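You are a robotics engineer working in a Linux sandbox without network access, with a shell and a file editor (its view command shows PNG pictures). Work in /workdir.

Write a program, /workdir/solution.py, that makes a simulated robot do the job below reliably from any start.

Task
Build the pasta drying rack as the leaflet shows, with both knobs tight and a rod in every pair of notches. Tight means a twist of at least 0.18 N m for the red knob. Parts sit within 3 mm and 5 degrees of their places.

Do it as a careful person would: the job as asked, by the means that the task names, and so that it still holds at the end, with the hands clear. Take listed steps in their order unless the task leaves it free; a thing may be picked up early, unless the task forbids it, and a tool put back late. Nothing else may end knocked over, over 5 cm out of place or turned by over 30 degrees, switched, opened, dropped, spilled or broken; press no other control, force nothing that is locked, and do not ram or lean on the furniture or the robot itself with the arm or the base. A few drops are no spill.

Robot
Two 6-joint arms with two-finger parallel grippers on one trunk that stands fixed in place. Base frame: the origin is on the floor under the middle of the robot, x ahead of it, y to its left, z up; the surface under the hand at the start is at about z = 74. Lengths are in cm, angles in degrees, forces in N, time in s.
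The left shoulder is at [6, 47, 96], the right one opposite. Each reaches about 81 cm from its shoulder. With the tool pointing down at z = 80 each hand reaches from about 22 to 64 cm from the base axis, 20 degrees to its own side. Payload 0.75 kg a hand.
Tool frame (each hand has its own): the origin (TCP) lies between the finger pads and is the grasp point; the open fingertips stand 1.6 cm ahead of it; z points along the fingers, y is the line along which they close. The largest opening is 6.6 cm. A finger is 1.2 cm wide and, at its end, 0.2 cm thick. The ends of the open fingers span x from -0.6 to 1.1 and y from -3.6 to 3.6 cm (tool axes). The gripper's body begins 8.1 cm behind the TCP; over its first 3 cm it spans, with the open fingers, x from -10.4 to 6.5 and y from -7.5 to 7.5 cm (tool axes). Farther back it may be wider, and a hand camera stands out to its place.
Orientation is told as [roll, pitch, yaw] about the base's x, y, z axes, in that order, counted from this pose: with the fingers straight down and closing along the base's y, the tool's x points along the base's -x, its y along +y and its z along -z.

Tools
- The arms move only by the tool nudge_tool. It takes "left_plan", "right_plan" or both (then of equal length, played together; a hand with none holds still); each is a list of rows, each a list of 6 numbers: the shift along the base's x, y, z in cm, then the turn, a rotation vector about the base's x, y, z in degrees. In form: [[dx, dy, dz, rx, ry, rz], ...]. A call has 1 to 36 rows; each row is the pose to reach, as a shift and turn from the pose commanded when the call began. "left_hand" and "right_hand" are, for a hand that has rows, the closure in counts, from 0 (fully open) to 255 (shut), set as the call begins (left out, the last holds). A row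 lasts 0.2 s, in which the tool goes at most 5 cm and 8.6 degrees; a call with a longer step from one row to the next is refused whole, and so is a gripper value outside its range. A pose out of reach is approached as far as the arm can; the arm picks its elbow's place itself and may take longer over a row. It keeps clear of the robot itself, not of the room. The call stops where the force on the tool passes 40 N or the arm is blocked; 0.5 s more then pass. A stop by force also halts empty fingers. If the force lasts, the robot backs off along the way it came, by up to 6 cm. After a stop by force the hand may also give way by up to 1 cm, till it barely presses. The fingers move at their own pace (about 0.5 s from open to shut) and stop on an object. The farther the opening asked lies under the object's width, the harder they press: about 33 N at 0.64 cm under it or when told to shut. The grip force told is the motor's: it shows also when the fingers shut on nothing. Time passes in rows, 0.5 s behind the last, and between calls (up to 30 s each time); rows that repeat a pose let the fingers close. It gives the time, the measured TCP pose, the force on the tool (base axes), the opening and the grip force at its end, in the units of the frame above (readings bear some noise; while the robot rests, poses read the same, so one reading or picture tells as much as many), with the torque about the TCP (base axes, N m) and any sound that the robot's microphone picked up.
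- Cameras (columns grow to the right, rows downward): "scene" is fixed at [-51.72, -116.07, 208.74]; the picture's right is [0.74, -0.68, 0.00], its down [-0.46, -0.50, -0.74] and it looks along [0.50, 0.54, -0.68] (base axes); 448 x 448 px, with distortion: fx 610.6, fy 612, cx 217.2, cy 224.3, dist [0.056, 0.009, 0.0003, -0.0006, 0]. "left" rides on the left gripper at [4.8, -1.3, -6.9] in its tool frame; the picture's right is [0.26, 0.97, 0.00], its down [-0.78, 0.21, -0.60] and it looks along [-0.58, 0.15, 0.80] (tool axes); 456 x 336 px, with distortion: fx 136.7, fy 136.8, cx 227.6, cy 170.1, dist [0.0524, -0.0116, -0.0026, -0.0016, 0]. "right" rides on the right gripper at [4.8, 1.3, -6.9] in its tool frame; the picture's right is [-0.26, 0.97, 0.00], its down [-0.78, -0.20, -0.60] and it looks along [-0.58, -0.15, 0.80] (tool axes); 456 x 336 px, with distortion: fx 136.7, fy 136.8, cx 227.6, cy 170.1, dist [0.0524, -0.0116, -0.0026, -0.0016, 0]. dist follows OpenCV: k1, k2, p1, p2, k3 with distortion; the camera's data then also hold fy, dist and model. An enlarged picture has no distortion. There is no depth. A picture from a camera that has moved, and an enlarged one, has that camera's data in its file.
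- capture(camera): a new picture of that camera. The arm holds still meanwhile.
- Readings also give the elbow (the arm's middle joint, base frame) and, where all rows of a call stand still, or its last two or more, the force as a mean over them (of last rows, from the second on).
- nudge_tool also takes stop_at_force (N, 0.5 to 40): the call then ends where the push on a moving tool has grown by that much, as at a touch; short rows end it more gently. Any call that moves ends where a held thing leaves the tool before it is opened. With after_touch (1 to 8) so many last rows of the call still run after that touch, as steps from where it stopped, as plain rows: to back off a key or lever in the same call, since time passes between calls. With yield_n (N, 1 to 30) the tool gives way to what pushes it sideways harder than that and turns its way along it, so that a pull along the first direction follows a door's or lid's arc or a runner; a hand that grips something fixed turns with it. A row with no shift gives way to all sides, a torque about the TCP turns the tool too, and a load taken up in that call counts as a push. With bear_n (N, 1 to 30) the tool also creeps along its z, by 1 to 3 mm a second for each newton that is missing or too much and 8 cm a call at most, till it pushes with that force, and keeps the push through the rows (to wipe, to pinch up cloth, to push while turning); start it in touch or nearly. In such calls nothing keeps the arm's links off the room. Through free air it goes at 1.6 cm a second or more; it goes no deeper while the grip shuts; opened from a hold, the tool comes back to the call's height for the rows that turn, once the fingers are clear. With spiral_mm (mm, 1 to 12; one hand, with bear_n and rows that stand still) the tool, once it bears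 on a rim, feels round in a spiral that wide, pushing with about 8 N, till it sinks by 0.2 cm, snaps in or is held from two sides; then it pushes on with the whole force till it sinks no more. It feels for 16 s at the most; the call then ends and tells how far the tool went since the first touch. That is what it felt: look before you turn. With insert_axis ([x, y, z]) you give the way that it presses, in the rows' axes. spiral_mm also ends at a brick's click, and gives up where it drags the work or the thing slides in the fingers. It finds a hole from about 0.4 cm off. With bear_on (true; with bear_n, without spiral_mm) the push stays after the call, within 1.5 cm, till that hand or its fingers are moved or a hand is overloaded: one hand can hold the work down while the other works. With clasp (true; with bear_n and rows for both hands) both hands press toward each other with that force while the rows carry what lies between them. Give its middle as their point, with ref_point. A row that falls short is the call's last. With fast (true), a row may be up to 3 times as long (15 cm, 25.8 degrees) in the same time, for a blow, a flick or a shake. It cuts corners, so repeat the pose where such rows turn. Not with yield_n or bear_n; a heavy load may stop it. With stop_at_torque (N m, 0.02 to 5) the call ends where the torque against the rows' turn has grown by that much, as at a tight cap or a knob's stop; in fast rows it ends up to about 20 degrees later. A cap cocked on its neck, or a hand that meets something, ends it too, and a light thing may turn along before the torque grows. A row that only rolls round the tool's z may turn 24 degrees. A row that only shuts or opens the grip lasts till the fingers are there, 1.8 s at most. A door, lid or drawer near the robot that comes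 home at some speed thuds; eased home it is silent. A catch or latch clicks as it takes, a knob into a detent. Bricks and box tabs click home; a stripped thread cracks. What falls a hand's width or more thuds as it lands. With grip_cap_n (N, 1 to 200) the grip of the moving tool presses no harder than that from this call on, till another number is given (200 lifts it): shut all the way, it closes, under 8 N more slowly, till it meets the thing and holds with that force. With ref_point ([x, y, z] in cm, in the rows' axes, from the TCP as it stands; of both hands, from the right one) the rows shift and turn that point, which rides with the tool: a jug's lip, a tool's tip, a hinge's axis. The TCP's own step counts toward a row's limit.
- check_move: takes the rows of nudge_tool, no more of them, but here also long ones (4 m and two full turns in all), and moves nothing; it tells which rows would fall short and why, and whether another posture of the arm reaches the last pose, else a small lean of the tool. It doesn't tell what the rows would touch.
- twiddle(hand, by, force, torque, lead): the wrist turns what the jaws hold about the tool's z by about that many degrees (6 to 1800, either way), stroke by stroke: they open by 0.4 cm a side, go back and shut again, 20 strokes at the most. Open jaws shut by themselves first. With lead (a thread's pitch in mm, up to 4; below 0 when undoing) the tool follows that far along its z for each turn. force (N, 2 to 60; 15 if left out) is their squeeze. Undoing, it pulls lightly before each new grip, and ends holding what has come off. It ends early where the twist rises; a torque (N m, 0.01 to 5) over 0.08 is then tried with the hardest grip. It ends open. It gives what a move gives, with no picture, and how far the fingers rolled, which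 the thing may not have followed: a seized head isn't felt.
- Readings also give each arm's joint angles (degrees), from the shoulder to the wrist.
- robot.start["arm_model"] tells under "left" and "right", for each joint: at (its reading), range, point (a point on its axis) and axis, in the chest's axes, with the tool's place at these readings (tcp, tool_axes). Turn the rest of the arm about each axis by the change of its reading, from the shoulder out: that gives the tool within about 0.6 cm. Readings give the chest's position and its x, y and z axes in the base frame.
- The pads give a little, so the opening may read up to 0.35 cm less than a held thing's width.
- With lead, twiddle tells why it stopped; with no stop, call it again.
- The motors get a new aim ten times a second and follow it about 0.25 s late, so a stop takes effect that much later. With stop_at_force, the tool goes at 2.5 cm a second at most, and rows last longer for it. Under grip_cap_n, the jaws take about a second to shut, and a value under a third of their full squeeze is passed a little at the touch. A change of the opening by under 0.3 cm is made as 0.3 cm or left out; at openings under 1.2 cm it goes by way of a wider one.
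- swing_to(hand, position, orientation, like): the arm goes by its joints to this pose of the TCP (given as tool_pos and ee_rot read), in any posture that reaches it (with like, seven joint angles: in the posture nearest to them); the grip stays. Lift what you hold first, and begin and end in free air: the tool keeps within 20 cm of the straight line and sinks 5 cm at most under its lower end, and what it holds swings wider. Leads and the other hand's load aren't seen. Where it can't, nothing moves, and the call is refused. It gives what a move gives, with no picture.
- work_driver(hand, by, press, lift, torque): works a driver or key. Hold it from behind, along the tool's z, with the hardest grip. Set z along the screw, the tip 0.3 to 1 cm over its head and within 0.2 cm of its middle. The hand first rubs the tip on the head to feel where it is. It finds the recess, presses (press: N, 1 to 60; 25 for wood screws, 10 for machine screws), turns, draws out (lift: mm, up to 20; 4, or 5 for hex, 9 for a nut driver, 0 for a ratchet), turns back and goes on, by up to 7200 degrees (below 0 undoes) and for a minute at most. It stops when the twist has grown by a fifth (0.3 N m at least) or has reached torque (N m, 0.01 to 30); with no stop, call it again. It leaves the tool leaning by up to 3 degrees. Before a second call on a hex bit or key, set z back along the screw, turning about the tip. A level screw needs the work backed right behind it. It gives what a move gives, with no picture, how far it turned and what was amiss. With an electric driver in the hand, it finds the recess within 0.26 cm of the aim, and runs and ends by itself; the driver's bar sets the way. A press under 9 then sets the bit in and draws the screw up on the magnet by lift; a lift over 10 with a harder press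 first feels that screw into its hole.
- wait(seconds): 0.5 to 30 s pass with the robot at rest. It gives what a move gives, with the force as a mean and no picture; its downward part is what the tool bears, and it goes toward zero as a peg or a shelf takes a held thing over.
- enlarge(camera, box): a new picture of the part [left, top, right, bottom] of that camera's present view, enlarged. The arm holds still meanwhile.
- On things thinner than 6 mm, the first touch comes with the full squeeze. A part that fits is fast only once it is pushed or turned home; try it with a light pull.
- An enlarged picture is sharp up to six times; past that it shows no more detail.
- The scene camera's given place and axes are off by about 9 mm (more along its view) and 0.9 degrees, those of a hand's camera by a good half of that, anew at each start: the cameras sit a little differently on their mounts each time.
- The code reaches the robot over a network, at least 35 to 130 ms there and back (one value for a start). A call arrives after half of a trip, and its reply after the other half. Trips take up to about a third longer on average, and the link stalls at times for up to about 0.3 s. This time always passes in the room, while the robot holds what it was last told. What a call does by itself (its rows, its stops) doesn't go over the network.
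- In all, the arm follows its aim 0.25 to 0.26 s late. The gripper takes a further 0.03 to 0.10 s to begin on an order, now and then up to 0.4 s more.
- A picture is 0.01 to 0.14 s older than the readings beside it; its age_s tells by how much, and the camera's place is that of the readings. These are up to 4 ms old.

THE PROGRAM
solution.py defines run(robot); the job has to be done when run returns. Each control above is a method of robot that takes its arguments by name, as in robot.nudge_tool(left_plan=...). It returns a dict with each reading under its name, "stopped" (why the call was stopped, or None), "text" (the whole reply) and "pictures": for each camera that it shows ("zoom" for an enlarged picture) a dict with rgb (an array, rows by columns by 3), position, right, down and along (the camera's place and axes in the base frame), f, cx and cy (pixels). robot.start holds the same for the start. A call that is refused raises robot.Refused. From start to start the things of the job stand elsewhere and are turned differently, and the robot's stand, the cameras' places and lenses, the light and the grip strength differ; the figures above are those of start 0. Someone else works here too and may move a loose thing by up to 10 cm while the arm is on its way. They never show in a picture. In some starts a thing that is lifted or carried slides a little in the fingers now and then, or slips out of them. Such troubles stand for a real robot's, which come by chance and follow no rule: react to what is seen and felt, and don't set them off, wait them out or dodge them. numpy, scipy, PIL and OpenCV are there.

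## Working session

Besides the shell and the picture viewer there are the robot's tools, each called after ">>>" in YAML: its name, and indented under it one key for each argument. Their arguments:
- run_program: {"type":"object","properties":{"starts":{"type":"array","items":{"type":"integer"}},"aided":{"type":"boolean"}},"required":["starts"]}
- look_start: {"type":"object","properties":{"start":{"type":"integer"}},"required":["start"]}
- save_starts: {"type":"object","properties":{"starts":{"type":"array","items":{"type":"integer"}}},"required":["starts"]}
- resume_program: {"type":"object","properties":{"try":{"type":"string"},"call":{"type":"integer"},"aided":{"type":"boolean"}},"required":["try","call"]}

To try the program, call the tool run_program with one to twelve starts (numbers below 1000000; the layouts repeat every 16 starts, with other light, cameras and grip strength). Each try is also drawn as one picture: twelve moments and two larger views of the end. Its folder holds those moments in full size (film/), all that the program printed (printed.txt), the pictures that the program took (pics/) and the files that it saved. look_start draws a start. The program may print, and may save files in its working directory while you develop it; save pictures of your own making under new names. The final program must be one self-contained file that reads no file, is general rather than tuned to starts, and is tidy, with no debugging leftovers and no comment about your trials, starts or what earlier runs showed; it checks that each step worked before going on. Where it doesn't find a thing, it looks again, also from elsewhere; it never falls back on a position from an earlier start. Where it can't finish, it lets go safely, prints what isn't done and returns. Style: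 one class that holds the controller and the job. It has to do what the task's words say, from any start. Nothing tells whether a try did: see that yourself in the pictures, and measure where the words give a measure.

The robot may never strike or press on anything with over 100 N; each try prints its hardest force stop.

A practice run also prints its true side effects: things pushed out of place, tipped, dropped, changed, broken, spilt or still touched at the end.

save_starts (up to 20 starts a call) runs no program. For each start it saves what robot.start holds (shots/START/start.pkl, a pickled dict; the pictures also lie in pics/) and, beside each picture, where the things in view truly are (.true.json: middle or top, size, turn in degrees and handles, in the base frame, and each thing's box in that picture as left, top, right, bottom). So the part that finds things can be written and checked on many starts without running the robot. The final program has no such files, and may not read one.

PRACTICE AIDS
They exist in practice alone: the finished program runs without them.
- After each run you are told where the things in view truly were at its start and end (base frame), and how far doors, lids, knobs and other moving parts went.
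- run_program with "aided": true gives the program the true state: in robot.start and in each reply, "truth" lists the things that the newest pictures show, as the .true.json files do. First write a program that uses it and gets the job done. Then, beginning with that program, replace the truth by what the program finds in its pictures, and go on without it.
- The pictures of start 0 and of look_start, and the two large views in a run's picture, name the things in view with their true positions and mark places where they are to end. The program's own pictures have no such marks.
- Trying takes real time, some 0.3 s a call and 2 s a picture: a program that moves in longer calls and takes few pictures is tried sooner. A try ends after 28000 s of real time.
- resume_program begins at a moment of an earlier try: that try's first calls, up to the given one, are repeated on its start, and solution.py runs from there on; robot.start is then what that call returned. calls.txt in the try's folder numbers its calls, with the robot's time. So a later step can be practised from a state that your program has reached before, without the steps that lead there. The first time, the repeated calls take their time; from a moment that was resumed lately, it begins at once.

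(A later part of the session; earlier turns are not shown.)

View /workdir/runs/038_start44/film.png

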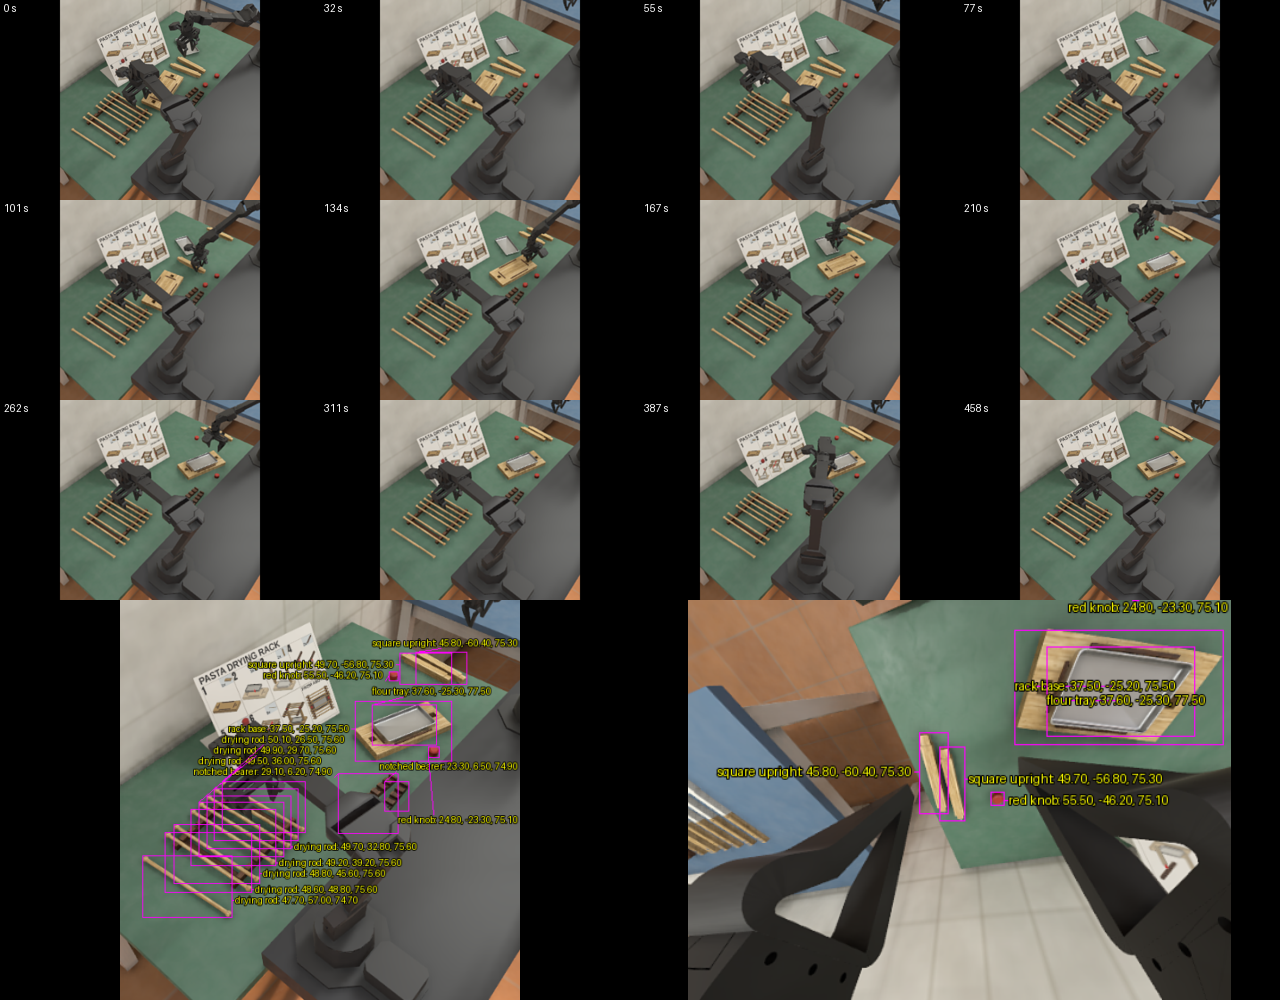

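```bash
cd /workdir; cat src/i_grasp.py src/j_site.py
```

```text
    # ------------------------------------------------------------------ grasping

    @staticmethod
    def part_grasps():
        """Ways to hold each kind of part, as tool poses in its frame. From `final` ones it can be fitted."""
        def ways(frames, stations, depth, width, play, cost=0.0, final=False, yaws=(0, 180), pitches=(-20, 0, 20)):
            return [(frame @ shift(x, 0, -depth) @ spin("z", yaw) @ spin("y", pitch) @ TOOL_DOWN @ shift(*-FINGERTIP),
                     width, width + play, cost + abs(pitch) / 40, final)
                    for frame in np.reshape(frames, (-1, 4, 4)) for x in stations for yaw in yaws for pitch in pitches]

        round_rod, round_post = SYMMETRY["rod"] @ spin("y", -90), SYMMETRY["upright"] @ spin("y", -90)
        round_bearer = shift(z=0.9) @ spin("x", (0, 180, 90, 270))
        round_knob = SYMMETRY["knob"] @ shift(z=1.1)
        knob_sides = spin("z", np.arange(0, 360, 30)) @ shift(z=1.0) @ spin("y", 90)
        halves, walls = spin("z", (0, 180)), (-10.2, -7.4, -4.6, 4.6, 7.4, 10.2)
        table = {
            "base": ways(halves @ shift(0, 5.45, 3.05), (0,), 0.42, 0.6, 2.2, pitches=(-10, 0, 10))
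            + ways(halves @ shift(13.3, 0, BASE_TOP) @ spin("z", 90), (0,), 0.9, 1.47, 1.6, 1, pitches=(-20, -10, 0, 10, 20)),
            "tray": ways(halves @ shift(0, -4.9, 1.8), (-3.8,), 1.15, 0.2, 2.4, 0, True, yaws=(0,))
            + ways(halves @ shift(0, 4.9, 1.8), (-3.8,), 1.15, 0.2, 2.4, 4, True, yaws=(0,))
            + ways(halves @ shift(8.9, 0, 1.8) @ spin("z", 90), (0,), 1.15, 0.2, 2.4, 5),
            "upright": ways(round_post, (3.7,), 0.7, 2.6, 2.0, 0, True, yaws=(0,), pitches=(21, 27))
            + ways(round_post, (4.3,), 0.7, 2.6, 2.0, 2, True, yaws=(0,), pitches=(15, 21))
            + ways(round_post, (2.5, 8.5, 14.5), 0.7, 2.6, 2.0, 1),
            "bearer": ways(halves @ round_bearer[0], (1,), 0.55, 2.6, 2.0, 0, True, yaws=(0,))
            + ways(halves @ round_bearer[0], (1,), 0.0, 2.6, 2.0, 1, True, yaws=(0,))
            + ways(round_bearer[:2], walls, 0.6, 2.6, 2.0, 2) + ways(round_bearer[2:], (-1.7, 1.7, *walls), 0.8, 1.8, 2.0, 2),
            "knob": ways(round_knob, (-FINGERTIP[0],), 0.6, 3.0, 2.0, 0, True, yaws=(0,), pitches=(0,))
            + ways(round_knob, (0,), 0.6, 3.0, 2.0, 1, yaws=(0,), pitches=(-20, 20))
            + ways(round_knob @ spin("x", 180), (0,), 0.3, 3.0, 2.0, 2, yaws=(0,)) + ways(knob_sides, (0,), 0.5, 3.0, 2.0, 2),
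            "rod": ways(round_rod, (-7.3,), 1.0, 1.0, 1.6, 0, True, yaws=(0,))
            + ways(round_rod, (-7.3,), 0.52, 1.0, 1.6, 2, True, yaws=(0,))
            + ways(round_rod, (-3.5, 0), 1.0, 1.0, 1.6, 1) + ways(round_rod, (-11.7,), 1.0, 1.0, 1.6, 1.5)
            + ways(round_rod, (-11.7, -3.5, 0), 0.52, 1.0, 1.6, 3)}
        names = ("poses", "width", "opening", "cost", "final")
        return {kind: SimpleNamespace(**dict(zip(names, map(np.array, zip(*rows))))) for kind, rows in table.items()}

    def reframe(self, part, change):
        """Describes a symmetric part by an equivalent pose."""
        matrix = np.eye(len(self.cov))
        matrix[part.slot, part.slot] = adjoint(invert(change))
        part.pose, self.cov = part.pose @ change, matrix @ self.cov @ matrix.T

    def level(self, part):
        """Turns the frame of a lying round part about its axis until its x points up."""
        up = self.where(part)[2]
        if part.kind in ("rod", "knob") and abs(up[2]) < 0.7:
            self.reframe(part, turn("z", np.arctan2(up[1], up[0])))

    def keep_above_table(self, part):
        """Takes in that a rod, whose distance is hard to see, lies no lower than on its beads."""
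        pose = self.where(part)
        if part.kind == "rod" and pose[2, 3] < TABLE_Z + BEAD_RADIUS:
            up = np.r_[pose[2, :3], 0, 0, 0]
            self.loosen(part, (0, 0, 0.1), 0)
            self.correct(part, None, shift(z=TABLE_Z + BEAD_RADIUS - pose[2, 3]) @ pose, np.outer(up, up) / 0.03 ** 2)

    def grip_poses(self, kind, pose):
        """The tool's poses for all grasps of a part. Close to the robot's platform they lean away from it."""
        poses = pose @ self.grasps[kind].poses
        near = ramp(poses[:, 0, 3], 27, 23) * ramp(poses[:, 2, 3], 84, 80) * (kind != "base")
        return poses @ shift(*FINGERTIP) @ spin("x", 15 * near * poses[:, 0, 1]) @ shift(*-FINGERTIP)

    def pickings(self, arm, kind, pose, obstacles):
        """What each grasp costs for taking a part from where it lies; inf if it can't be done. Setbacks vary the choice."""
        grasps = self.grasps[kind]
        poses, cost = self.grip_poses(kind, pose), np.full(len(grasps.cost), np.inf)
        index = np.flatnonzero(poses[:, 2, 2] < -0.4)
        poses = poses[index]
        cost[index] = self.rate(arm, [poses @ shift(z=-APPROACH), poses, shift(z=5) @ poses], grasps.opening[index], obstacles)[1]
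        cost[index] += 6 * (1 + poses[:, 2, 2]) + max(self.stalls - 1, 0) * self.random.uniform(0, 2, len(index))
        return cost + grasps.cost

    def placings(self, arm, kind, target, holds, obstacles, slack=0.0):
        """For each hold: cost, approach joints and symmetry of the best way to put a part at a target."""
        poses = (target @ SYMMETRY[kind] @ holds[:, None]).reshape(-1, 4, 4)
        cost, joints = np.full(len(poses), np.inf), np.zeros((len(poses), 6))
        index = np.flatnonzero(poses[:, 2, 2] < -0.15)
        poses = poses[index]
        stages, cost[index] = self.rate(arm, [shift(z=4) @ poses, poses, poses @ shift(z=-APPROACH)],
                                        self.grasps[kind].width.max() + RELEASE, obstacles, slack=slack)
        cost[index] += 3 * (1 + poses[:, 2, 2]) + 0.3 * np.abs(stages[0, :, 5])
        joints[index] = stages[0]
        best = cost.reshape(len(holds), -1).argmin(1)
        flat = best + len(SYMMETRY[kind]) * np.arange(len(holds))
        return cost[flat], joints[flat], SYMMETRY[kind][best]

    def meeting(self, giver, kind, hold, wanted):
        """Plans a handover to a grasp of finite `wanted` cost: the giver's joints and the grasp, or None."""
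        taker, grasps = self.other(giver), self.grasps[kind]
        ours, theirs = [self.hand_spheres(arm, grasps.opening.max()) for arm in (giver, taker)]
        index = self.random.permutation(np.flatnonzero(np.isfinite(wanted)))[:150]
        holds = invert(hold) @ grasps.poses[index]
        room = np.min([np.linalg.norm(carry(shift(z=a) @ holds @ shift(z=-b), theirs[:, :3])[:, :, None] - ours[:, :3], axis=-1)
                       - theirs[:, 3:] - ours[:, 3] for a, b in ((0, 0), (3, 0), (0, 3), (0, 6))], (0, 2, 3))
        price = wanted[index] + 4 * np.exp(-room.clip(0))
        keep = [i for i in np.argsort(price) if room[i] > 0.35][:40]
        if not keep:
            return None
        side = np.sign(SHOULDER[giver.name][1])
        x, y, z, yaw, lean, roll = self.random.uniform((26, -8, 90, -10, 0, -180), (42, 20, 108, 120, 100, 180), (900, 6)).T
        poses = upright_tool(x, side * y, z, -side * yaw, lean) @ spin("z", roll)
        joints, cost = self.postures(giver, [poses, poses @ shift(z=-APPROACH)])
        cost += 0.4 * np.abs(joints[0, :, 5]) + (z - 90) / 20
        best = np.argsort(cost)[:200]
        goals = (poses[best, None] @ holds[keep]).reshape(-1, 4, 4)
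        answers, extra = self.postures(taker, [goals @ shift(z=-APPROACH), goals])
        total = (cost[best, None] + price[keep]).ravel() + extra + 0.4 * np.abs(answers[0, :, 5])
        obstacles = self.obstacles()
        for choice in np.argsort(total)[:min(150, np.isfinite(total).sum())]:
            give, take = joints[:, best[choice // len(keep)]], answers[:, choice]
            centre = self.forward(giver.name, give[0]) @ invert(hold)
            ends = carry(centre, np.linspace(*HULLS[kind][:2], 12))
            (a, a_radii), (b, b_radii) = self.body(giver, give[0], 3, False), self.body(taker, take[1], 3, False)
            apart = np.linalg.norm(a[:, None] - b, axis=-1) - a_radii[:, None] - b_radii
            free = [self.clearance(arm, q, 3, obstacles, False, False)[0].min() for arm, q in ((giver, give), (taker, take))]
            free += [self.room(ends, obstacles).min() - 3, apart[-10:].min(), apart[:, -10:].min()]
            if min(free) > 2.5:
                return give[0], index[keep[choice % len(keep)]]
        return None

    def close_on(self, arm, part, index):
        """Goes to a part, finds it anew and shuts the fingers on it by one of its grasps."""
        grasps = self.grasps[part.kind]
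        goal = self.grip_poses(part.kind, self.where(part))[index]
        self.travel(arm, self.postures(arm, [goal[None] @ shift(z=-APPROACH), goal[None]])[0][0, 0], grasps.opening[index])
        for back in (APPROACH, 2.5 + (grasps.width[index] > 1.5)):
            self.settle(arm, goal @ shift(z=-back), tolerance=(0.3, 0.3, 0.8), degrees=2, tries=2)
            if not self.track(self.photograph(arm), part, (0.1, 0.1, 0.03 if part.kind == "rod" else 0.002), (0.03, 0.03, 0.5)):
                self.mislay(part, "is not where it was")
            self.keep_above_table(part)
            goal = self.grip_poses(part.kind, self.where(part))[index]
        self.glide(arm, goal, 0.4)
        if gap(goal, self.where(arm))[2] < 0.55:
            self.settle(arm, goal, tolerance=(0.3, 0.3, 0.15), degrees=2, tries=1)
        if np.linalg.norm(gap(self.where(arm), goal)[:3]) < 0.8:
            self.set_fingers(arm, 0)
        if not -0.5 < arm.opening - grasps.width[index] < 0.35:
            self.set_fingers(arm, grasps.opening[index])
            self.glide(arm, goal @ shift(z=-APPROACH))
            self.mislay(part, "could not be gripped")

    def mislay(self, part, reason):
        """Gives up on a part's pose; a part in a hand is measured there instead."""
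        if part.parent not in self.arms:
            part.lost = True
        raise RuntimeError(f"{part.name} {reason}")

    def take_up(self, arm, part, index):
        """Notes that a part now rides in a hand, centred between the fingers."""
        hold, nominal = self.relation(arm, part)[0], self.grasps[part.kind].poses[index]
        miss = to_twist(invert(nominal) @ hold) * (1, 0, 1, 0, 1, 0)
        self.put(part, arm, invert(nominal @ to_pose(miss)), (0.25, 0.06, 0.25), ASKEW[part.kind])
        arm.load, arm.grasp, arm.stance, part.fallen = part, index, self.stance(part.kind, invert(nominal)), False

    def stance(self, kind, pose):
        """The middle and the long axis of a part at a pose."""
        shape = self.shapes[kind]
        return carry(pose, (shape.low + shape.high)[None] / 2)[0], pose[:3, 0 if kind in ("tray", "bearer") else 2]

    def holds_well(self, arm):
        """Whether the load still sits in the fingers about as it was to be gripped."""
        (middle, axis), (distance, degrees) = self.stance(arm.load.kind, arm.load.pose), FITTING[arm.load.kind].slide
        return np.linalg.norm(middle - arm.stance[0]) < distance and abs(axis @ arm.stance[1]) > np.cos(np.radians(degrees))

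    def look_at_load(self, arm, view):
        """Measures the load in the fingers, where it may have slid a little. Tells whether it showed."""
        degrees = np.multiply(ASKEW[arm.load.kind], (0.1, 0.23, 0.08))
        return self.track(view, arm.load, (0.05, 0.006, 0.05), degrees, self.where(arm))

    def in_hand(self, arm):
        """Measures the load in the fingers, however it may have slid, and returns the picture."""
        part, view = arm.load, self.photograph(arm)
        if not self.look_at_load(arm, view):
            x, pitch = np.mgrid[-1.5:2:1.5, -60:61:10].reshape(2, -1)
            pose, spread = part.pose, ((0.4, 0.1, 0.4), np.add(ASKEW[part.kind], (0.3, 1, 0.5)))
            if not self.recognise(part, shift(x, 0, 0.8) @ spin("y", pitch) @ shift(z=-0.8) @ pose, [view], *spread, arm):
                self.put(part, arm, pose, *spread)
                raise RuntimeError(f"{part.name} does not show in the {arm.name} hand")
        return view

    def pick(self, arm, part, index):
        if arm.load:
            self.lay_aside(arm, self.where(self.base))
        self.withdraw(self.other(arm))
        self.close_on(arm, part, index)
        self.take_up(arm, part, index)
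        self.raise_by(arm, 6)
        self.in_hand(arm)

    def hand_over(self, giver, joints, index):
        part, taker = giver.load, self.other(giver)
        self.withdraw(taker)
        self.travel(giver, joints)
        self.in_hand(giver)
        self.close_on(taker, part, index)
        self.take_up(taker, part, index)
        self.release(giver, 2.0)
        self.withdraw(giver)
        self.in_hand(taker)

    def release(self, arm, play=RELEASE):
        """Opens the fingers a little and draws them back."""
        arm.load = None
        self.set_fingers(arm, arm.opening + play)
        self.glide(arm, self.where(arm) @ shift(z=-APPROACH))

    # ------------------------------------------------------------------ bringing parts to where they are needed

    def parking_place(self, arm, part, hold, site):
        """Where an arm can lay a part so that the right hand can take it later: its pose and the joints, or None."""
        _, half_length, half_width, lying = LYING[part.kind]
        others = [p for p in self.parts if not p.lost and p is not part and p.parent not in self.arms]
        taken = self.covered(others, 0) | self.reserved | ~self.table | (self.to_rest == 0) | (self.to_leaflet < 3)
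        room = self.distances(taken)
        x, y, yaw = np.mgrid[22:73:1.5, -85:10:1.5, 0:360:15 if half_length > 2 else 360].reshape(3, -1)
        spots = shift(x, y, TABLE_Z) @ spin("z", yaw)
        spots = spots[self.lookup(room, spots[:, :3, 3]) > 2 + half_width]
        footprint = np.array([(a, b, 0) for a in np.linspace(-1, 1, 11) for b in (-1, 0, 1)]) * (half_length, half_width, 0)
        free = self.lookup(room, carry(spots, footprint))
        spots, free = spots[free.min(1) > 2.4], free[free.min(1) > 2.4]
        flat = lying[0] @ SYMMETRY[part.kind]
        poses = spots @ flat[np.argmin((flat @ hold)[:, 2, 2])]
        if not len(poses):
            return None
        cost = self.postures(arm, [poses @ hold])[1] + 0.4 * free.mean(1) + 30 * np.exp(-free.min(1))
        cost += np.abs(np.linalg.norm((spots[:, :3, 3] - SHOULDER["right"])[:, :2], axis=1) - 40) / 10
        order = list(PART_COUNTS)
        later = [(p.kind, self.where(p)) for p in others if order.index(p.kind) >= order.index(part.kind)]
        later += self.rack_obstacles(site, part.kind)
        for _ in range(40):
            choice = cost.argmin()
            if not np.isfinite(cost[choice]):
                break
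            pose = poses[choice]
            price, joints, symmetry = self.placings(arm, part.kind, pose, hold[None], self.obstacles(part))
            if price[0] < 7 and self.pickings(self.right, part.kind, pose, later)[self.grasps[part.kind].final].min() < 6:
                return pose @ symmetry[0], joints[0]
            cost[np.linalg.norm((poses - pose) * (10, 10, 10, 1), axis=(1, 2)) < 4.5] = np.inf
        return None

    def lay_down(self, arm, pose, joints):
        part = arm.load
        self.withdraw(self.other(arm))
        self.travel(arm, joints)
        self.look_at_load(arm, self.photograph(arm))
        self.glide(arm, shift(z=0.8) @ pose @ invert(part.pose), 0.4)
        self.glide(arm, shift(z=-0.1) @ pose @ invert(part.pose), 0.3, free=False)
        self.put(part, None, advance(pose, gap(pose, self.where(part)) * (1, 1, 0, 0, 0, 1)), (0.3, 0.3, 0.01), (0.03, 0.03, 2))
        self.release(arm, 2.0)
        if not self.track(self.photograph(arm), part, (0.05, 0.05, 0.05 * (part.kind == "rod")), (0, 0, 0.3)):
            part.fallen = True
            self.mislay(part, "is not where it was laid")

    def lay_aside(self, arm, site):
        place = self.parking_place(arm, arm.load, invert(arm.load.pose), site)
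        if not place:
            raise RuntimeError(f"there is no room to lay {arm.load.name} aside")
        self.lay_down(arm, *place)

    def fetch(self, part, wanted, site):
        """Gets a part into the right hand by a grasp of finite `wanted` cost, regrasping if need be."""
        grasps = self.grasps[part.kind]
        for _ in range(7):
            holder = part.parent if part.parent in self.arms else None
            if holder is self.right and np.isfinite(wanted[holder.grasp]) and self.holds_well(holder):
                return
            if holder is None:
                self.pick(*self.best_pick(part, wanted))
                continue
            plan = holder is self.left and self.meeting(holder, part.kind, invert(part.pose), wanted)
            place = not plan and part.kind != "rod" and self.parking_place(holder, part, invert(part.pose), site)
            if place:
                self.lay_down(holder, *place)
                continue
            for _ in range(0 if plan else 8):
                plan = self.meeting(holder, part.kind, invert(part.pose), grasps.cost + 6 * self.random.random(len(wanted)))
                if plan and (holder is self.left or self.meeting(self.left, part.kind, grasps.poses[plan[1]], wanted)):
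                    break
            if not plan:
                break
            self.hand_over(holder, *plan)
        raise RuntimeError(f"{part.name} could not be brought into the right hand")

    def best_pick(self, part, wanted):
        """The arm, part and grasp with which to start fetching a part."""
        self.level(part)
        pose, obstacles = self.where(part), self.obstacles(part)
        right, left = [np.minimum(self.pickings(arm, part.kind, pose, self.walled(obstacles)),
                                  self.pickings(arm, part.kind, pose, obstacles) + 6) for arm in self.arms]
        if np.isfinite(right + wanted).any():
            return self.right, part, np.argmin(right + wanted)
        if part.kind == "rod" or not np.isfinite(right).any():
            for index in np.argsort(left)[:min(12, np.isfinite(left).sum())]:
                if self.meeting(self.left, part.kind, self.grasps[part.kind].poses[index], wanted):
                    return self.left, part, index
        if not np.isfinite([right, left]).any():
            self.mislay(part, "is out of reach")
        return (self.right, part, right.argmin()) if np.isfinite(right).any() else (self.left, part, left.argmin())
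    # ------------------------------------------------------------------ the rack's site

    def rack_seats(self):
        """The places of the parts on the base, in the leaflet's order, and the seats that each rests on."""
        def seat(kind, pose, *on):
            return SimpleNamespace(kind=kind, pose=pose, on=on or [ground], part=None, done=False, aim_off=np.zeros(3))

        ground, top = SimpleNamespace(pose=np.eye(4), part=self.base), BASE_TOP + POST_LENGTH
        uprights = [seat("upright", shift(x, 0, BASE_TOP)) for x in (SOCKET_X, -SOCKET_X)]
        bearers = [seat("bearer", post.pose @ shift(z=POST_LENGTH) @ spin("z", 90), post) for post in uprights]
        knobs = [seat("knob", bearer.pose @ shift(z=BEARER_TOP), bearer) for bearer in bearers]
        rods = [seat("rod", shift(0, side * y, top + NOTCH_FLOOR + ROD_RADIUS) @ spin("y", 90), *bearers)
                for y in NOTCHES[::-1] for side in (1, -1)]  # side by side in turn, or their weight would tilt the uprights
        return [seat("tray", shift(z=BASE_TOP)), *uprights, *bearers, *knobs, *rods]

    def rack_obstacles(self, site, kind):
        """The base at a site, and what stands on it by the time that a kind is fetched."""
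        order = list(PART_COUNTS)
        return self.walled([("base", site)] + [(seat.kind, site @ seat.pose) for seat in self.seats
                                               if order.index(seat.kind) <= order.index(kind) and seat.kind != "rod"])

    def wanted(self, seat, target, obstacles):
        """What each grasp costs for fitting a part at a seat; inf if it won't do."""
        grasps = self.grasps[seat.kind]
        cost = np.full(len(grasps.cost), np.inf)
        cost[grasps.final] = self.placings(self.right, seat.kind, target, grasps.poses[grasps.final], obstacles)[0]
        return cost + grasps.cost

    def site_cost(self, site):
        """How awkward it is for the right arm to build the rack with the base at a site."""
        hulls = [("base", site)] + [(seat.kind, site @ seat.pose) for seat in self.seats]
        return sum(self.wanted(seat, hulls[i + 1][1], hulls[:min(i + 1, 8)]).min()
                   for i, seat in enumerate(self.seats) if not seat.done and (seat.kind != "rod" or abs(seat.pose[1, 3]) > 11))

    @staticmethod
    def between(start, sites, shares):
        """Poses on the table at shares of the way from a start to one or more sites."""
        shares = np.reshape(shares, (-1,) + (1,) * (sites.ndim - 2))
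        x, y = [start[i, 3] + shares * (sites[..., i, 3] - start[i, 3]) for i in (0, 1)]
        angle = np.arctan2(sites[..., :2, 0] @ start[:2, 1], sites[..., :2, 0] @ start[:2, 0])
        return shift(x, y, TABLE_Z) @ turn("z", np.arctan2(start[1, 0], start[0, 0]) + shares * angle)

    def in_the_way(self, sites):
        """The loose parts, and for each of them the sites that the base can't slide to past it."""
        rim = np.array([(x, y, 1) for x in np.linspace(-14, 14, 13) for y in np.linspace(-6.5, 6.5, 6)])
        points = carry(self.between(self.where(self.base), sites, np.linspace(0, 1, 9)), rim)
        loose = [part for part in self.parts[1:] if not part.lost and not part.seat and part.parent not in self.arms]
        gaps = [self.to_hull(part.kind, self.where(part), points) for part in loose]
        gaps = np.array(gaps + [self.lookup(layer, points) for layer in (self.to_rest, self.to_leaflet, self.distances(~self.table))]).min(-1)
        blocked = (gaps.min(1) < np.minimum(gaps[:, 0] - 0.4, 2)) | (gaps[:, -1] < 2.5)
        return loose, blocked[:-3], blocked[-3:].any(0)

    def to_park(self, site):
        """The parts that lie in the base's way, or that could not be taken once the rack stands at a site."""
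        loose, blocked, _ = self.in_the_way(site[None])
        return [part for part, blocks in zip(loose, blocked[:, 0]) if blocks or part.kind != "rod" and not np.isfinite(
            self.pickings(self.right, part.kind, self.where(part), self.rack_obstacles(site, part.kind))).any()]

    def choose_site(self):
        """A place for the base where the right hand can stand straight over both studs."""
        start = self.where(self.base)
        x, y, angle = np.mgrid[26:54:2, -56:0:2, -60:61:12].reshape(3, -1)
        sites = shift(x, y, TABLE_Z) @ turn("z", np.arctan2(start[1, 0], start[0, 0]) + np.radians(angle))
        sockets = carry(sites, np.array([(SOCKET_X, 0, 0), (-SOCKET_X, 0, 0)]))
        distance = np.linalg.norm((sockets - SHOULDER["right"])[..., :2], axis=-1)
        keep = (distance.max(1) < 51.5) & (distance.min(1) > 28)
        sites, effort = sites[keep], (np.hypot(x - start[0, 3], y - start[1, 3]) / 8 + np.abs(angle) / 25)[keep]
        loose, blocked, barred = self.in_the_way(sites)
        rough = effort + np.array([2.5 + 10 * (part.kind == "rod") for part in loose]) @ blocked + 1000 * barred
        for _ in range(12):
            choices = []
            while len(choices) < 5 and rough.min() < 1000:
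                site, cost = sites[rough.argmin()], rough.min() - 2.5 * blocked[:, rough.argmin()].sum()
                rough[np.linalg.norm((sites - site) * (10, 10, 10, 1), axis=(1, 2)) < 3.2] = 1000
                choices.append((cost + self.site_cost(site) + 2.5 * len(self.to_park(site)), site))
            for cost, site in sorted(choices, key=lambda choice: choice[0]):
                if cost < np.inf and self.can_clear(site):
                    return site
        raise RuntimeError("there is no room for the rack within reach")

    def can_clear(self, site):
        """Reserves the base's way to a site, and tries out in thought whether all parts in it can be laid aside."""
        self.reserved = self.under([("base", pose) for pose in self.between(self.where(self.base), site, np.linspace(0, 1, 9))], 0.5)
        parts = self.to_park(site)
        poses = [part.pose for part in parts]
        try:
            for part in parts:
                arm, index = self.parking_grasp(part)
                place = self.parking_place(arm, part, self.grasps[part.kind].poses[index], site)
                if not place:
                    return False
                part.pose = place[0]
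            return True
        finally:
            for part, pose in zip(parts, poses):
                part.pose = pose

    def parking_grasp(self, part):
        costs = np.array([self.pickings(arm, part.kind, self.where(part), self.obstacles(part)) for arm in self.arms])
        hand, index = np.unravel_index(np.argmin(costs + [[0], [20]]), costs.shape)
        return self.arms[hand], index

    def park(self, part, site):
        arm, index = self.parking_grasp(part)
        self.pick(arm, part, index)
        self.lay_aside(arm, site)

    def slide_base(self, site):
        """Pinches a rail or a socket's wall and slides the base toward a site, as far as one grasp allows."""
        base, start, obstacles = self.base, self.where(self.base), self.obstacles(self.base)
        for share in (1, 0.7, 0.4):
            way = self.between(start, site, np.linspace(0, share, 4))
            costs = np.array([np.max([self.pickings(arm, "base", pose, obstacles) for pose in way], 0) for arm in self.arms])
            if np.isfinite(costs).any():
                break
        else:
            raise RuntimeError("the base is out of reach")
        hand, index = np.unravel_index(costs.argmin(), costs.shape)
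        arm = self.arms[hand]
        self.withdraw(self.other(arm))
        self.close_on(arm, base, index)
        level, way = self.where(arm), gap(start, way[-1])
        count = int(max(np.linalg.norm(way[:2]) / 4, abs(way[5]) / 0.18)) + 1

        def flat(pose, step):
            return advance(pose, step * (1, 1, 0, 0, 0, 1))

        for goal in self.between(start, site, share * np.r_[np.linspace(0, 1, count + 1)[1:], 1]):
            before = flat(level, gap(level, self.where(arm)))
            self.glide(arm, flat(base.pose, gap(base.pose, goal)) @ invert(base.pose) @ before, 0.35, free=False)
            base.pose = flat(level, gap(level, self.where(arm))) @ invert(before) @ base.pose
            self.loosen(base, (0.2, 0.2, 0.02), (0.1, 0.1, 5), shift(*before[:3, 3]))
            if arm.opening < 0.25 or not self.measure(self.photograph(arm), base):
                break
        self.glide(arm, self.where(arm), free=False)
        self.release(arm)
        self.put(base, None, self.between(base.pose, base.pose, 0)[0], (0.8, 0.8, 0.01), (0.03, 0.03, 3))
        if not self.measure(self.look_over(self.middle(base), 20, arms=[arm]), base):
            self.mislay(base, "is not where it was slid")

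    def prepare_site(self):
        """Step 1: clears a site in the right arm's reach and slides the base there."""
        for _ in range(4):
            here = self.where(self.base)
            if self.site_cost(here) < SITE_LIMIT and not self.to_park(here):
                self.reserved = self.covered([self.base], 0.5)
                return
            for arm in self.arms:
                if arm.load:
                    self.lay_aside(arm, here)
            site = here if self.site_cost(here) < SITE_LIMIT and self.can_clear(here) else self.choose_site()
            for part in self.to_park(site):
                self.park(part, site)
            if site is not here:
                self.slide_base(site)
        raise RuntimeError("the base could not be brought within reach")
```

```bash
cd /workdir; cat src/a_head.py | sed -n 28,200p; cat src/g_plan.py
```

```text
TOOL_DOWN = np.diag([-1.0, 1.0, -1.0, 1.0])
MAX_OPENING = 6.6
FINGERTIP = np.array([0.3, 0.0, 1.46])
APPROACH, RELEASE, SITE_LIMIT = 6.0, 1.1, 40
PICTURE = np.array([456, 336])
CELL = 1 / 3
MAP_X, MAP_Y = np.meshgrid(np.arange(14, 92, CELL), np.arange(-95, 85, CELL), indexing="ij")

PINE, WALNUT, RED, STEEL, BLACK, ANY, GREEN = range(7)

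BASE_TOP, SOCKET_X, SOCKET_HALF = 2.6, 11.5, 1.03
POST_LENGTH, FOOT_TENON, HEAD_TENON, STUD = 17.0, 2.0, 1.72, 0.8
BEARER_TOP, NOTCH_FLOOR, NOTCH_HALF = 1.8, 0.9, 0.55
NOTCHES = (3.2, 6.0, 8.8, 11.6)
ROD_RADIUS, BEAD_RADIUS = 0.5, 0.73
CAUGHT = 0.55  # a knob's height over its bearer once the thread has taken

# Rough hulls for keeping clear: the corners of a box, and a radius round it.
HULLS = {"base": ((-14, -6.5, 0), (14, 6.5, 2.9), 0.0), "tray": ((-9, -5, 0), (9, 5, 1.8), 0.0),
         "upright": ((-1.3, -1.3, -2), (1.3, 1.3, 19.2), 0.0), "bearer": ((-12.9, -1.3, 0), (12.9, 1.3, 1.8), 0.0),
         "knob": ((-0.4, -0.4, 1.1), (0.4, 0.4, 1.1), 1.15), "rod": ((0, 0, -14), (0, 0, 14), 0.55)}
# Fitting: the leading point; its height over the seat where it is just clear, where the close fit begins and where it is
# let go; how well to aim; where to look from; how hard to press; how far the part may have slid in the fingers; and the
# points by which its seat is judged.
FITTING = {kind: SimpleNamespace(**dict(zip("tip clear entry last play degrees view force slide marks".split(), values)))
           for kind, *values in (
    ("tray", (0, 0, 0), 0.6, 0.6, -0.1, 0.12, 0.8, (0, 0, -2), 2, (2.5, 15), [(7, 4, 0), (-7, 4, 0), (0, -4, 0)]),
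    ("upright", (0, 0, -FOOT_TENON), FOOT_TENON, FOOT_TENON, -0.1, 0.08, 0.7, (0, 0, -3), 10, (2.5, 12), [(0, 0, 0), (0, 0, 5)]),
    ("bearer", (0, 0, 0), BEARER_TOP + STUD, HEAD_TENON, -0.1, 0.08, 0.7, (0, 4, 0), 10, (1, 12), [(5, 0, 0), (-5, 0, 0)]),
    ("knob", (0, 0, 0), STUD, STUD, CAUGHT, 0.06, 1.0, (-2.5, 0, 0), 4, (0.4, 5), [(0, 0, 0), (0, 0, 2)]),
    ("rod", (0, 0, 0), 1.0, 1.0, 0.15, 0.13, 0.45, (0, 0, -1), 0, (3, 15), [(0, 0, SOCKET_X), (0, 0, -SOCKET_X)]))}
BEYOND = (0.17, 0.0, 0.38, 0.17)  # seen from the side a socket looks too near, so each try aims this much farther
# How far askew a part may sit in the fingers, in degrees about the tool's axes; flat faces lie square to the pads.
ASKEW = {"tray": (3, 3, 1.5), "upright": (0.35, 3, 0.5), "bearer": (0.35, 3, 0.5), "knob": (3, 3, 1.5), "rod": (3, 3, 0.35)}
# How loosely a part lies in its seat: shifts and degrees, in its own axes.
SEATED = {"tray": ((0.1, 0.1, 0.04), (0.3, 0.2, 0.7)), "upright": ((0.03, 0.03, 0.06), (0.7, 0.7, 1)),
          "bearer": ((0.04, 0.04, 0.06), (0.5, 0.3, 1.2)), "knob": ((0.03, 0.03, 0.08), 0.2), "rod": ((0.04, 0.04, 0.15), 0.15)}
MISFIT = 0.45
STROKE = 160  # degrees either way
TWIST_ENOUGH, TWIST_AIM = 0.2, 0.29  # N m; a weak grip slips short of the aim
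PART_COUNTS = {"base": 1, "tray": 1, "upright": 2, "bearer": 2, "knob": 2, "rod": 8}


def shift(x=0.0, y=0.0, z=0.0):
    """Pose(s) of a pure translation."""
    place = np.stack(np.broadcast_arrays(x, y, z), -1)
    pose = np.tile(np.eye(4), place.shape[:-1] + (1, 1))
    pose[..., :3, 3] = place
    return pose


def turn(axis, angle):
    """Pose(s) of a rotation about the x, y or z axis."""
    i, j = {"x": (1, 2), "y": (2, 0), "z": (0, 1)}[axis]
    pose = np.tile(np.eye(4), np.shape(angle) + (1, 1))
    pose[..., i, i] = pose[..., j, j] = np.cos(angle)
    pose[..., j, i] = np.sin(angle)
    pose[..., i, j] = -np.sin(angle)
    return pose


def spin(axis, degrees):
    return turn(axis, np.radians(degrees))


def invert(pose):
    return np.linalg.inv(pose)


def carry(pose, points):
    """Points of a frame, told in the frame that the pose(s) are given in."""
    return points @ np.swapaxes(pose[..., :3, :3], -1, -2) + pose[..., None, :3, 3]


def to_pose(twist):
    """Pose from a shift and a rotation vector."""
    pose = shift(*twist[:3])
    pose[:3, :3] = cv2.Rodrigues(np.array(twist[3:], float))[0]
    return pose


def to_twist(pose):
    return np.r_[pose[:3, 3], Rotation.from_matrix(pose[:3, :3]).as_rotvec()]


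def gap(start, end):
    """Shift and turn, in the base's axes, that lead from one pose to another."""
    return np.r_[end[:3, 3] - start[:3, 3], Rotation.from_matrix(end[:3, :3] @ start[:3, :3].T).as_rotvec()]


def advance(pose, step):
    """The pose after a shift and turn given in the base's axes."""
    moved = to_pose(step) @ pose
    moved[:3, 3] = pose[:3, 3] + step[:3]
    return moved


def adjoint(pose):
    """Matrix that takes a small twist from a frame to its parent frame."""
    matrix = np.zeros((6, 6))
    matrix[:3, :3] = matrix[3:, 3:] = pose[:3, :3]
    matrix[:3, 3:] = np.cross(pose[:3, 3], pose[:3, :3].T).T
    return matrix


def variance(shifts, degrees):
    """Covariance of a twist from the standard deviations of its shifts and turns."""
    return np.diag(np.r_[np.broadcast_to(shifts, 3), np.radians(np.broadcast_to(degrees, 3))] ** 2)


def upright_tool(x, y, z, yaw=0.0, lean=0.0):
    """Pose(s) of a tool that points down, turned by `yaw` and leaning forward by `lean` degrees."""
    return shift(x, y, z) @ spin("z", yaw) @ spin("y", -np.asarray(lean)) @ TOOL_DOWN


def ramp(value, zero, one):
    return np.clip((value - zero) / (one - zero), 0, 1)


# How each part shows from above: material, half length, half width, and the ways it can lie on the table.
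LYING = {"base": (PINE, 14, 6.5, [np.eye(4)]), "tray": (STEEL, 9, 5, [np.eye(4)]),
         "upright": (PINE, 10.3, 1.3, [shift(z=1.3) @ spin("y", a) @ shift(z=-z) for a in (90, -90) for z in (7.5, 9.2)]),
         "bearer": (WALNUT, 12.9, 1.3, [np.eye(4)]),
         "knob": (RED, 1.4, 1.4, [np.eye(4)]),
         "rod": (PINE, 14.6, 0.5, [shift(z=1.3) @ spin("y", 90)])}
# Further ways in which a part can lie after a fall.
TUMBLED = {"bearer": [shift(z=z) @ spin("x", a) @ shift(z=-0.9) for a, z in ((90, 1.3), (180, 0.9), (270, 1.3))],
           "knob": [shift(z=2.2) @ spin("x", 180), *(shift(z=1.5) @ spin("z", range(0, 360, 30)) @ spin("y", 90) @ shift(z=-1.1))]}
SYMMETRY = {kind: spin("z", np.arange(0, 360, step))
            for kind, step in dict(base=180, tray=180, upright=90, bearer=180, knob=30, rod=30).items()}
SYMMETRY["rod"] = np.vstack([SYMMETRY["rod"], spin("x", 180) @ SYMMETRY["rod"]])


    # ------------------------------------------------------------------ keeping clear, and paths

    @staticmethod
    def hand_spheres(arm, opening):
        """Rows of x, y, z and radius that cover the gripper, in the tool's frame."""
        fingers = [(1.25, (0.05, 0.55), 0.1, 0.25), (0.5, (-0.2, 0.65), 0.28, 0.38), (-0.6, (-0.45, 0.7), 0.58, 0.55),
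                   (-2.0, (-0.8, 0.7), 1.0, 0.85), (-3.7, (-1.3, 0.9), 1.4, 1.2), (-5.7, (-2.0, 1.6), 1.6, 1.6)]
        side = 1.5 if arm.name == "right" else -1.5
        return np.array([(x, s * (opening / 2 + y), z, r) for z, xs, y, r in fingers for x in xs for s in (-1, 1)]
                        + [(x, y, -9.8, 1.8) for x in (-1.8, 0.8) for y in (-6.1, -3.1, 0, 3.1, 6.1)]
                        + [(5.5, side, -8.6, 1.5), (3.3, side, -9.0, 1.2), (-8.2, 0, -11.5, 3.4), (-5, 0, -12.5, 2.6),
                           (-0.7, 0, -12.5, 3.8), (0, 0, -16.5, 3.8), (0, 0, -20, 4.0)])

    def body(self, arm, joints, opening, loaded=True):
        """Centres and radii of spheres that cover an arm, and what it holds, at many joint sets."""
        spheres = self.hand_spheres(arm, opening)
        if loaded and arm.load:
            low, high, rounding = HULLS[arm.load.kind]
            radius = rounding + np.min(np.subtract(high, low)) * 0.65 + 0.2
            axes = [np.linspace(a, b, 2 + int((b - a) / 2.4)) if b - a > 3 else [(a + b) / 2] for a, b in zip(low, high)]
            points = carry(arm.load.pose, np.stack(np.meshgrid(*axes), -1).reshape(-1, 3))
            spheres = np.vstack([spheres, np.c_[points, np.full(len(points), radius)]])
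        links = self.links(arm.name, joints)
        along = np.arange(5, 31, 5.0)[:, None]
        points = [carry(links[6], spheres[:, :3]), carry(links[3], along * (-1, 0, 0)), carry(links[1], along[2:] * (0, 0, 1))]
        return np.concatenate(points, -2), np.r_[spheres[:, 3], np.full(10, 4.2)]

    @staticmethod
    def lookup(layer, points):
        """Values of a table map under points."""
        rows = np.clip((points[..., 0] - MAP_X[0, 0]) / CELL + 0.5, 0, layer.shape[0] - 1).astype(int)
        columns = np.clip((points[..., 1] - MAP_Y[0, 0]) / CELL + 0.5, 0, layer.shape[1] - 1).astype(int)
        return layer[rows, columns]

    @staticmethod
    def to_hull(kind, pose, points):
        low, high, rounding = HULLS[kind]
        points = (points - pose[:3, 3]) @ pose[:3, :3]
        return np.linalg.norm(points - np.clip(points, low, high), axis=-1) - rounding

    def obstacles(self, *ignore):
        """Kinds and poses of the parts that lie or stand somewhere."""
        return [(part.kind, self.where(part)) for part in self.parts
                if not part.lost and part not in ignore and part.parent not in self.arms]

    @staticmethod
    def walled(obstacles):
        """The obstacles, with walls in place of the fitted bearers: a hand is hard to get out from under them."""
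        return obstacles + [(kind, shift(z=z) @ pose) for kind, pose in obstacles
                            if kind == "bearer" and pose[2, 3] > TABLE_Z + 15 for z in (-10, -5, 6)]

    def room(self, points, obstacles):
        """Distance of points from the table, the robot's platform and all that stands on the table."""
        x, height = points[..., 0], points[..., 2] - TABLE_Z
        free = np.minimum(height, np.hypot((x - PLATFORM_X).clip(0), (points[..., 2] - PLATFORM_Z).clip(0)) - PLATFORM_MARGIN)
        free = np.minimum(free, np.hypot(self.lookup(self.to_rest, points), np.maximum(height - 1.7, 0)))
        free = np.minimum(free, np.hypot(self.lookup(self.to_leaflet, points), np.maximum(height - 32, 0)))
        for kind, pose in obstacles:
            near = height < pose[2, 3] - TABLE_Z + 12 + 19 * abs(pose[2, 2]) * (kind in ("upright", "rod"))
            free[near] = np.minimum(free[near], self.to_hull(kind, pose, points[near]))
        return free

    def clearance(self, arm, joints, opening, obstacles, loaded=True, other_arm=True):
        """Free distance round each sphere of an arm at many joint sets, with the spheres' radii."""
        points, radii = self.body(arm, joints, opening, loaded)
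        free = self.room(points, obstacles)
        column = np.linalg.norm(points[..., :-10, :] - SHOULDER[arm.name] + (0, 0, 4), axis=-1) - 11
        free[..., :-10] = np.minimum(free[..., :-10], column)
        if other_arm:
            other = self.other(arm)
            low, high = points.min((0, 1)) - 10, points.max((0, 1)) + 10
            for centre, radius in zip(*self.body(other, other.joints + other.bias, other.opening)):
                if (centre > low).all() and (centre < high).all():
                    free = np.minimum(free, np.linalg.norm(points - centre, axis=-1) - radius)
        return free - radii, radii

    def other(self, arm):
        return self.left if arm is self.right else self.right

    def postures(self, arm, stages):
        """Joints for the first of some arrays of tool poses, and what it costs to reach them all; inf if out of reach."""
        choices = []
        for roll in (0, np.pi):
            joints = [self.inverse(arm.name, stages[0], roll)]
            joints += [self.inverse(arm.name, poses, joints[0][..., 3]) for poses in stages[1:]]
            joints = np.array(joints)
            room = np.minimum(joints - JOINT_LIMITS[0], JOINT_LIMITS[1] - joints).min(-1)
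            bend = joints[..., 2] - ELBOW_BEND
            cost = (4 * np.exp(-8 * room.clip(0)) + 30 * np.exp(-7 * bend.clip(0)) + 0.4 * np.abs(joints[..., 3])
                    + 3 * np.exp(-(joints[..., 4] / 0.3) ** 2) + 3 * np.abs(joints - joints[0])[..., 3])
            choices.append((joints, np.where((room > 0.05) & (bend > 0.3), cost, np.inf).max(0)))
        (joints, cost), (flipped, flipped_cost) = choices
        return np.where((cost <= flipped_cost)[:, None], joints, flipped), np.minimum(cost, flipped_cost)

    def rate(self, arm, stages, opening, obstacles, loaded=False, slack=0.0):
        """Like `postures`, with a cost for passing near things, and inf for overlapping them by more than `slack`."""
        joints, cost = self.postures(arm, stages)
        opening = np.broadcast_to(opening, cost.shape)
        for width in np.unique(opening):
            for stage in joints[:2]:
                index = np.flatnonzero(np.isfinite(cost) & (opening == width))
                if len(index):
                    free, radii = self.clearance(arm, stage[index], width, obstacles, loaded, False)
                    cost[index] += np.where((free / radii).min(1) > -slack, np.exp(-4 * free.clip(0) / (radii + 0.2)).sum(1), np.inf)
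        return joints, cost

    @staticmethod
    def segment(start, end):
        """Joint sets from one to another. The forearm doesn't roll while the wrist is straight, as poses can't tell it."""
        joints = np.linspace(start, end, 3 + int(np.linalg.norm((end - start) * JOINT_LEVERS) / 2.2))
        share = np.r_[0, np.cumsum(ramp(np.abs(joints[1:, 4] + joints[:-1, 4]), 0.4, 1.0) + 1e-3)]
        joints[:, 3] = start[3] + (end[3] - start[3]) * share / share[-1]
        return joints[1:]

    def route(self, arm, goal, opening):
        """Joint waypoints to a goal that keep well clear of everything, or None."""
        start, obstacles = arm.joints + arm.bias, self.obstacles()

        def free(joints):
            return self.clearance(arm, joints, opening, obstacles)[0].min(1)

        def apart(a, b):
            return np.linalg.norm((a - b) * JOINT_LEVERS, axis=-1)

        ends = free(np.array([start, goal]))

        def needed(joints):
            near_ends = np.minimum(ends[0] + 0.06 * margin * apart(joints, start), ends[1] + 0.06 * margin * apart(joints, goal))
            return np.minimum(near_ends - 0.5, margin)

        def passable(a, b):
            joints = self.segment(a, b)
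            return (free(joints) > needed(joints)).all()

        def exits(joints):
            x, y, z, back = self.random.normal((0, 0, 6, 6), (5, 5, 6, 4), (30, 4)).T
            return self.inverse(arm.name, shift(x, y, z) @ self.forward(arm.name, joints) @ shift(z=-back), joints[3])

        def straightened(way):
            if len(way) == 1:
                return way[1:]
            far = next((i for i in range(len(way) - 1, 1, -1) if passable(way[0], way[i])), 1)
            return np.vstack([self.segment(way[0], way[far]), straightened(way[far:])])

        for scatter, margin in ((0.1, 3), (0.25, 2.5), (0.45, 2), (0.25, 1.2)):
            if passable(start, goal):
                return self.segment(start, goal)
            nodes = start + self.random.uniform(-0.3, 1.3, (240, 1)).clip(0, 1) * (goal - start)
            nodes[:, 1:3] += self.random.uniform(0, 1, (240, 1)) * (TUCKED - nodes[:, 1:3])
            nodes += scatter * self.random.normal(0, 1, (240, 6))
            nodes = np.vstack([nodes, exits(start), exits(goal)]).clip(*JOINT_LIMITS * 0.97)
            nodes = np.vstack([start, goal, nodes[(free(nodes) > needed(nodes) + 0.5) & (nodes[:, 2] > 0.5) & (np.abs(nodes[:, 4]) > 0.4)]])
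            lengths, checked = (apart(nodes[:, None], nodes) + 4) ** 1.6, set()
            for _ in range(120):
                before = shortest_path(lengths, indices=1, return_predecessors=True)[1]
                if before[0] < 0:
                    break
                path = [0]
                while path[-1] != 1:
                    path.append(before[path[-1]])
                for a, b in zip(path, path[1:]):
                    if (a, b) not in checked and not passable(nodes[a], nodes[b]):
                        lengths[a, b] = lengths[b, a] = 0
                        break
                    checked.add((a, b))
                else:
                    return straightened(nodes[path])
        return None

    def travel(self, arm, goal, opening=None):
        """Takes the arm to true joint angles round all obstacles, setting the fingers on the way."""
        options = {} if opening is None else {f"{arm.name}_hand": self.counts(opening)}
        for _ in range(4):
            path = self.route(arm, goal, max(arm.opening, opening or 0))
            if path is None:
                self.raise_by(arm, np.clip(84 - self.where(arm)[2, 3], 0, 3))
            elif self.drive(arm, path, **options) and np.abs(arm.joints + arm.bias - goal).max() < 0.5:
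                return
        raise RuntimeError(f"the {arm.name} arm found no way")

    def go(self, arm, pose, opening=None):
        """Takes the tool to a pose, or to one above it if there is no room."""
        joints, cost = self.postures(arm, [shift(z=np.arange(0, 16, 3)) @ pose])
        free = self.clearance(arm, joints[0], MAX_OPENING, self.obstacles(), other_arm=False)[0].min(1)
        self.travel(arm, joints[0, np.argmax(np.minimum(free, 3.5) - 99 * np.isinf(cost))], opening)

    def withdraw(self, arm):
        """Takes an arm out to its own side."""
        pose = upright_tool(33, 0.9 * SHOULDER[arm.name][1] - 8 * (arm is self.right), 104)
        if np.linalg.norm(gap(self.where(arm), pose)) > 2:
            self.go(arm, pose)
```

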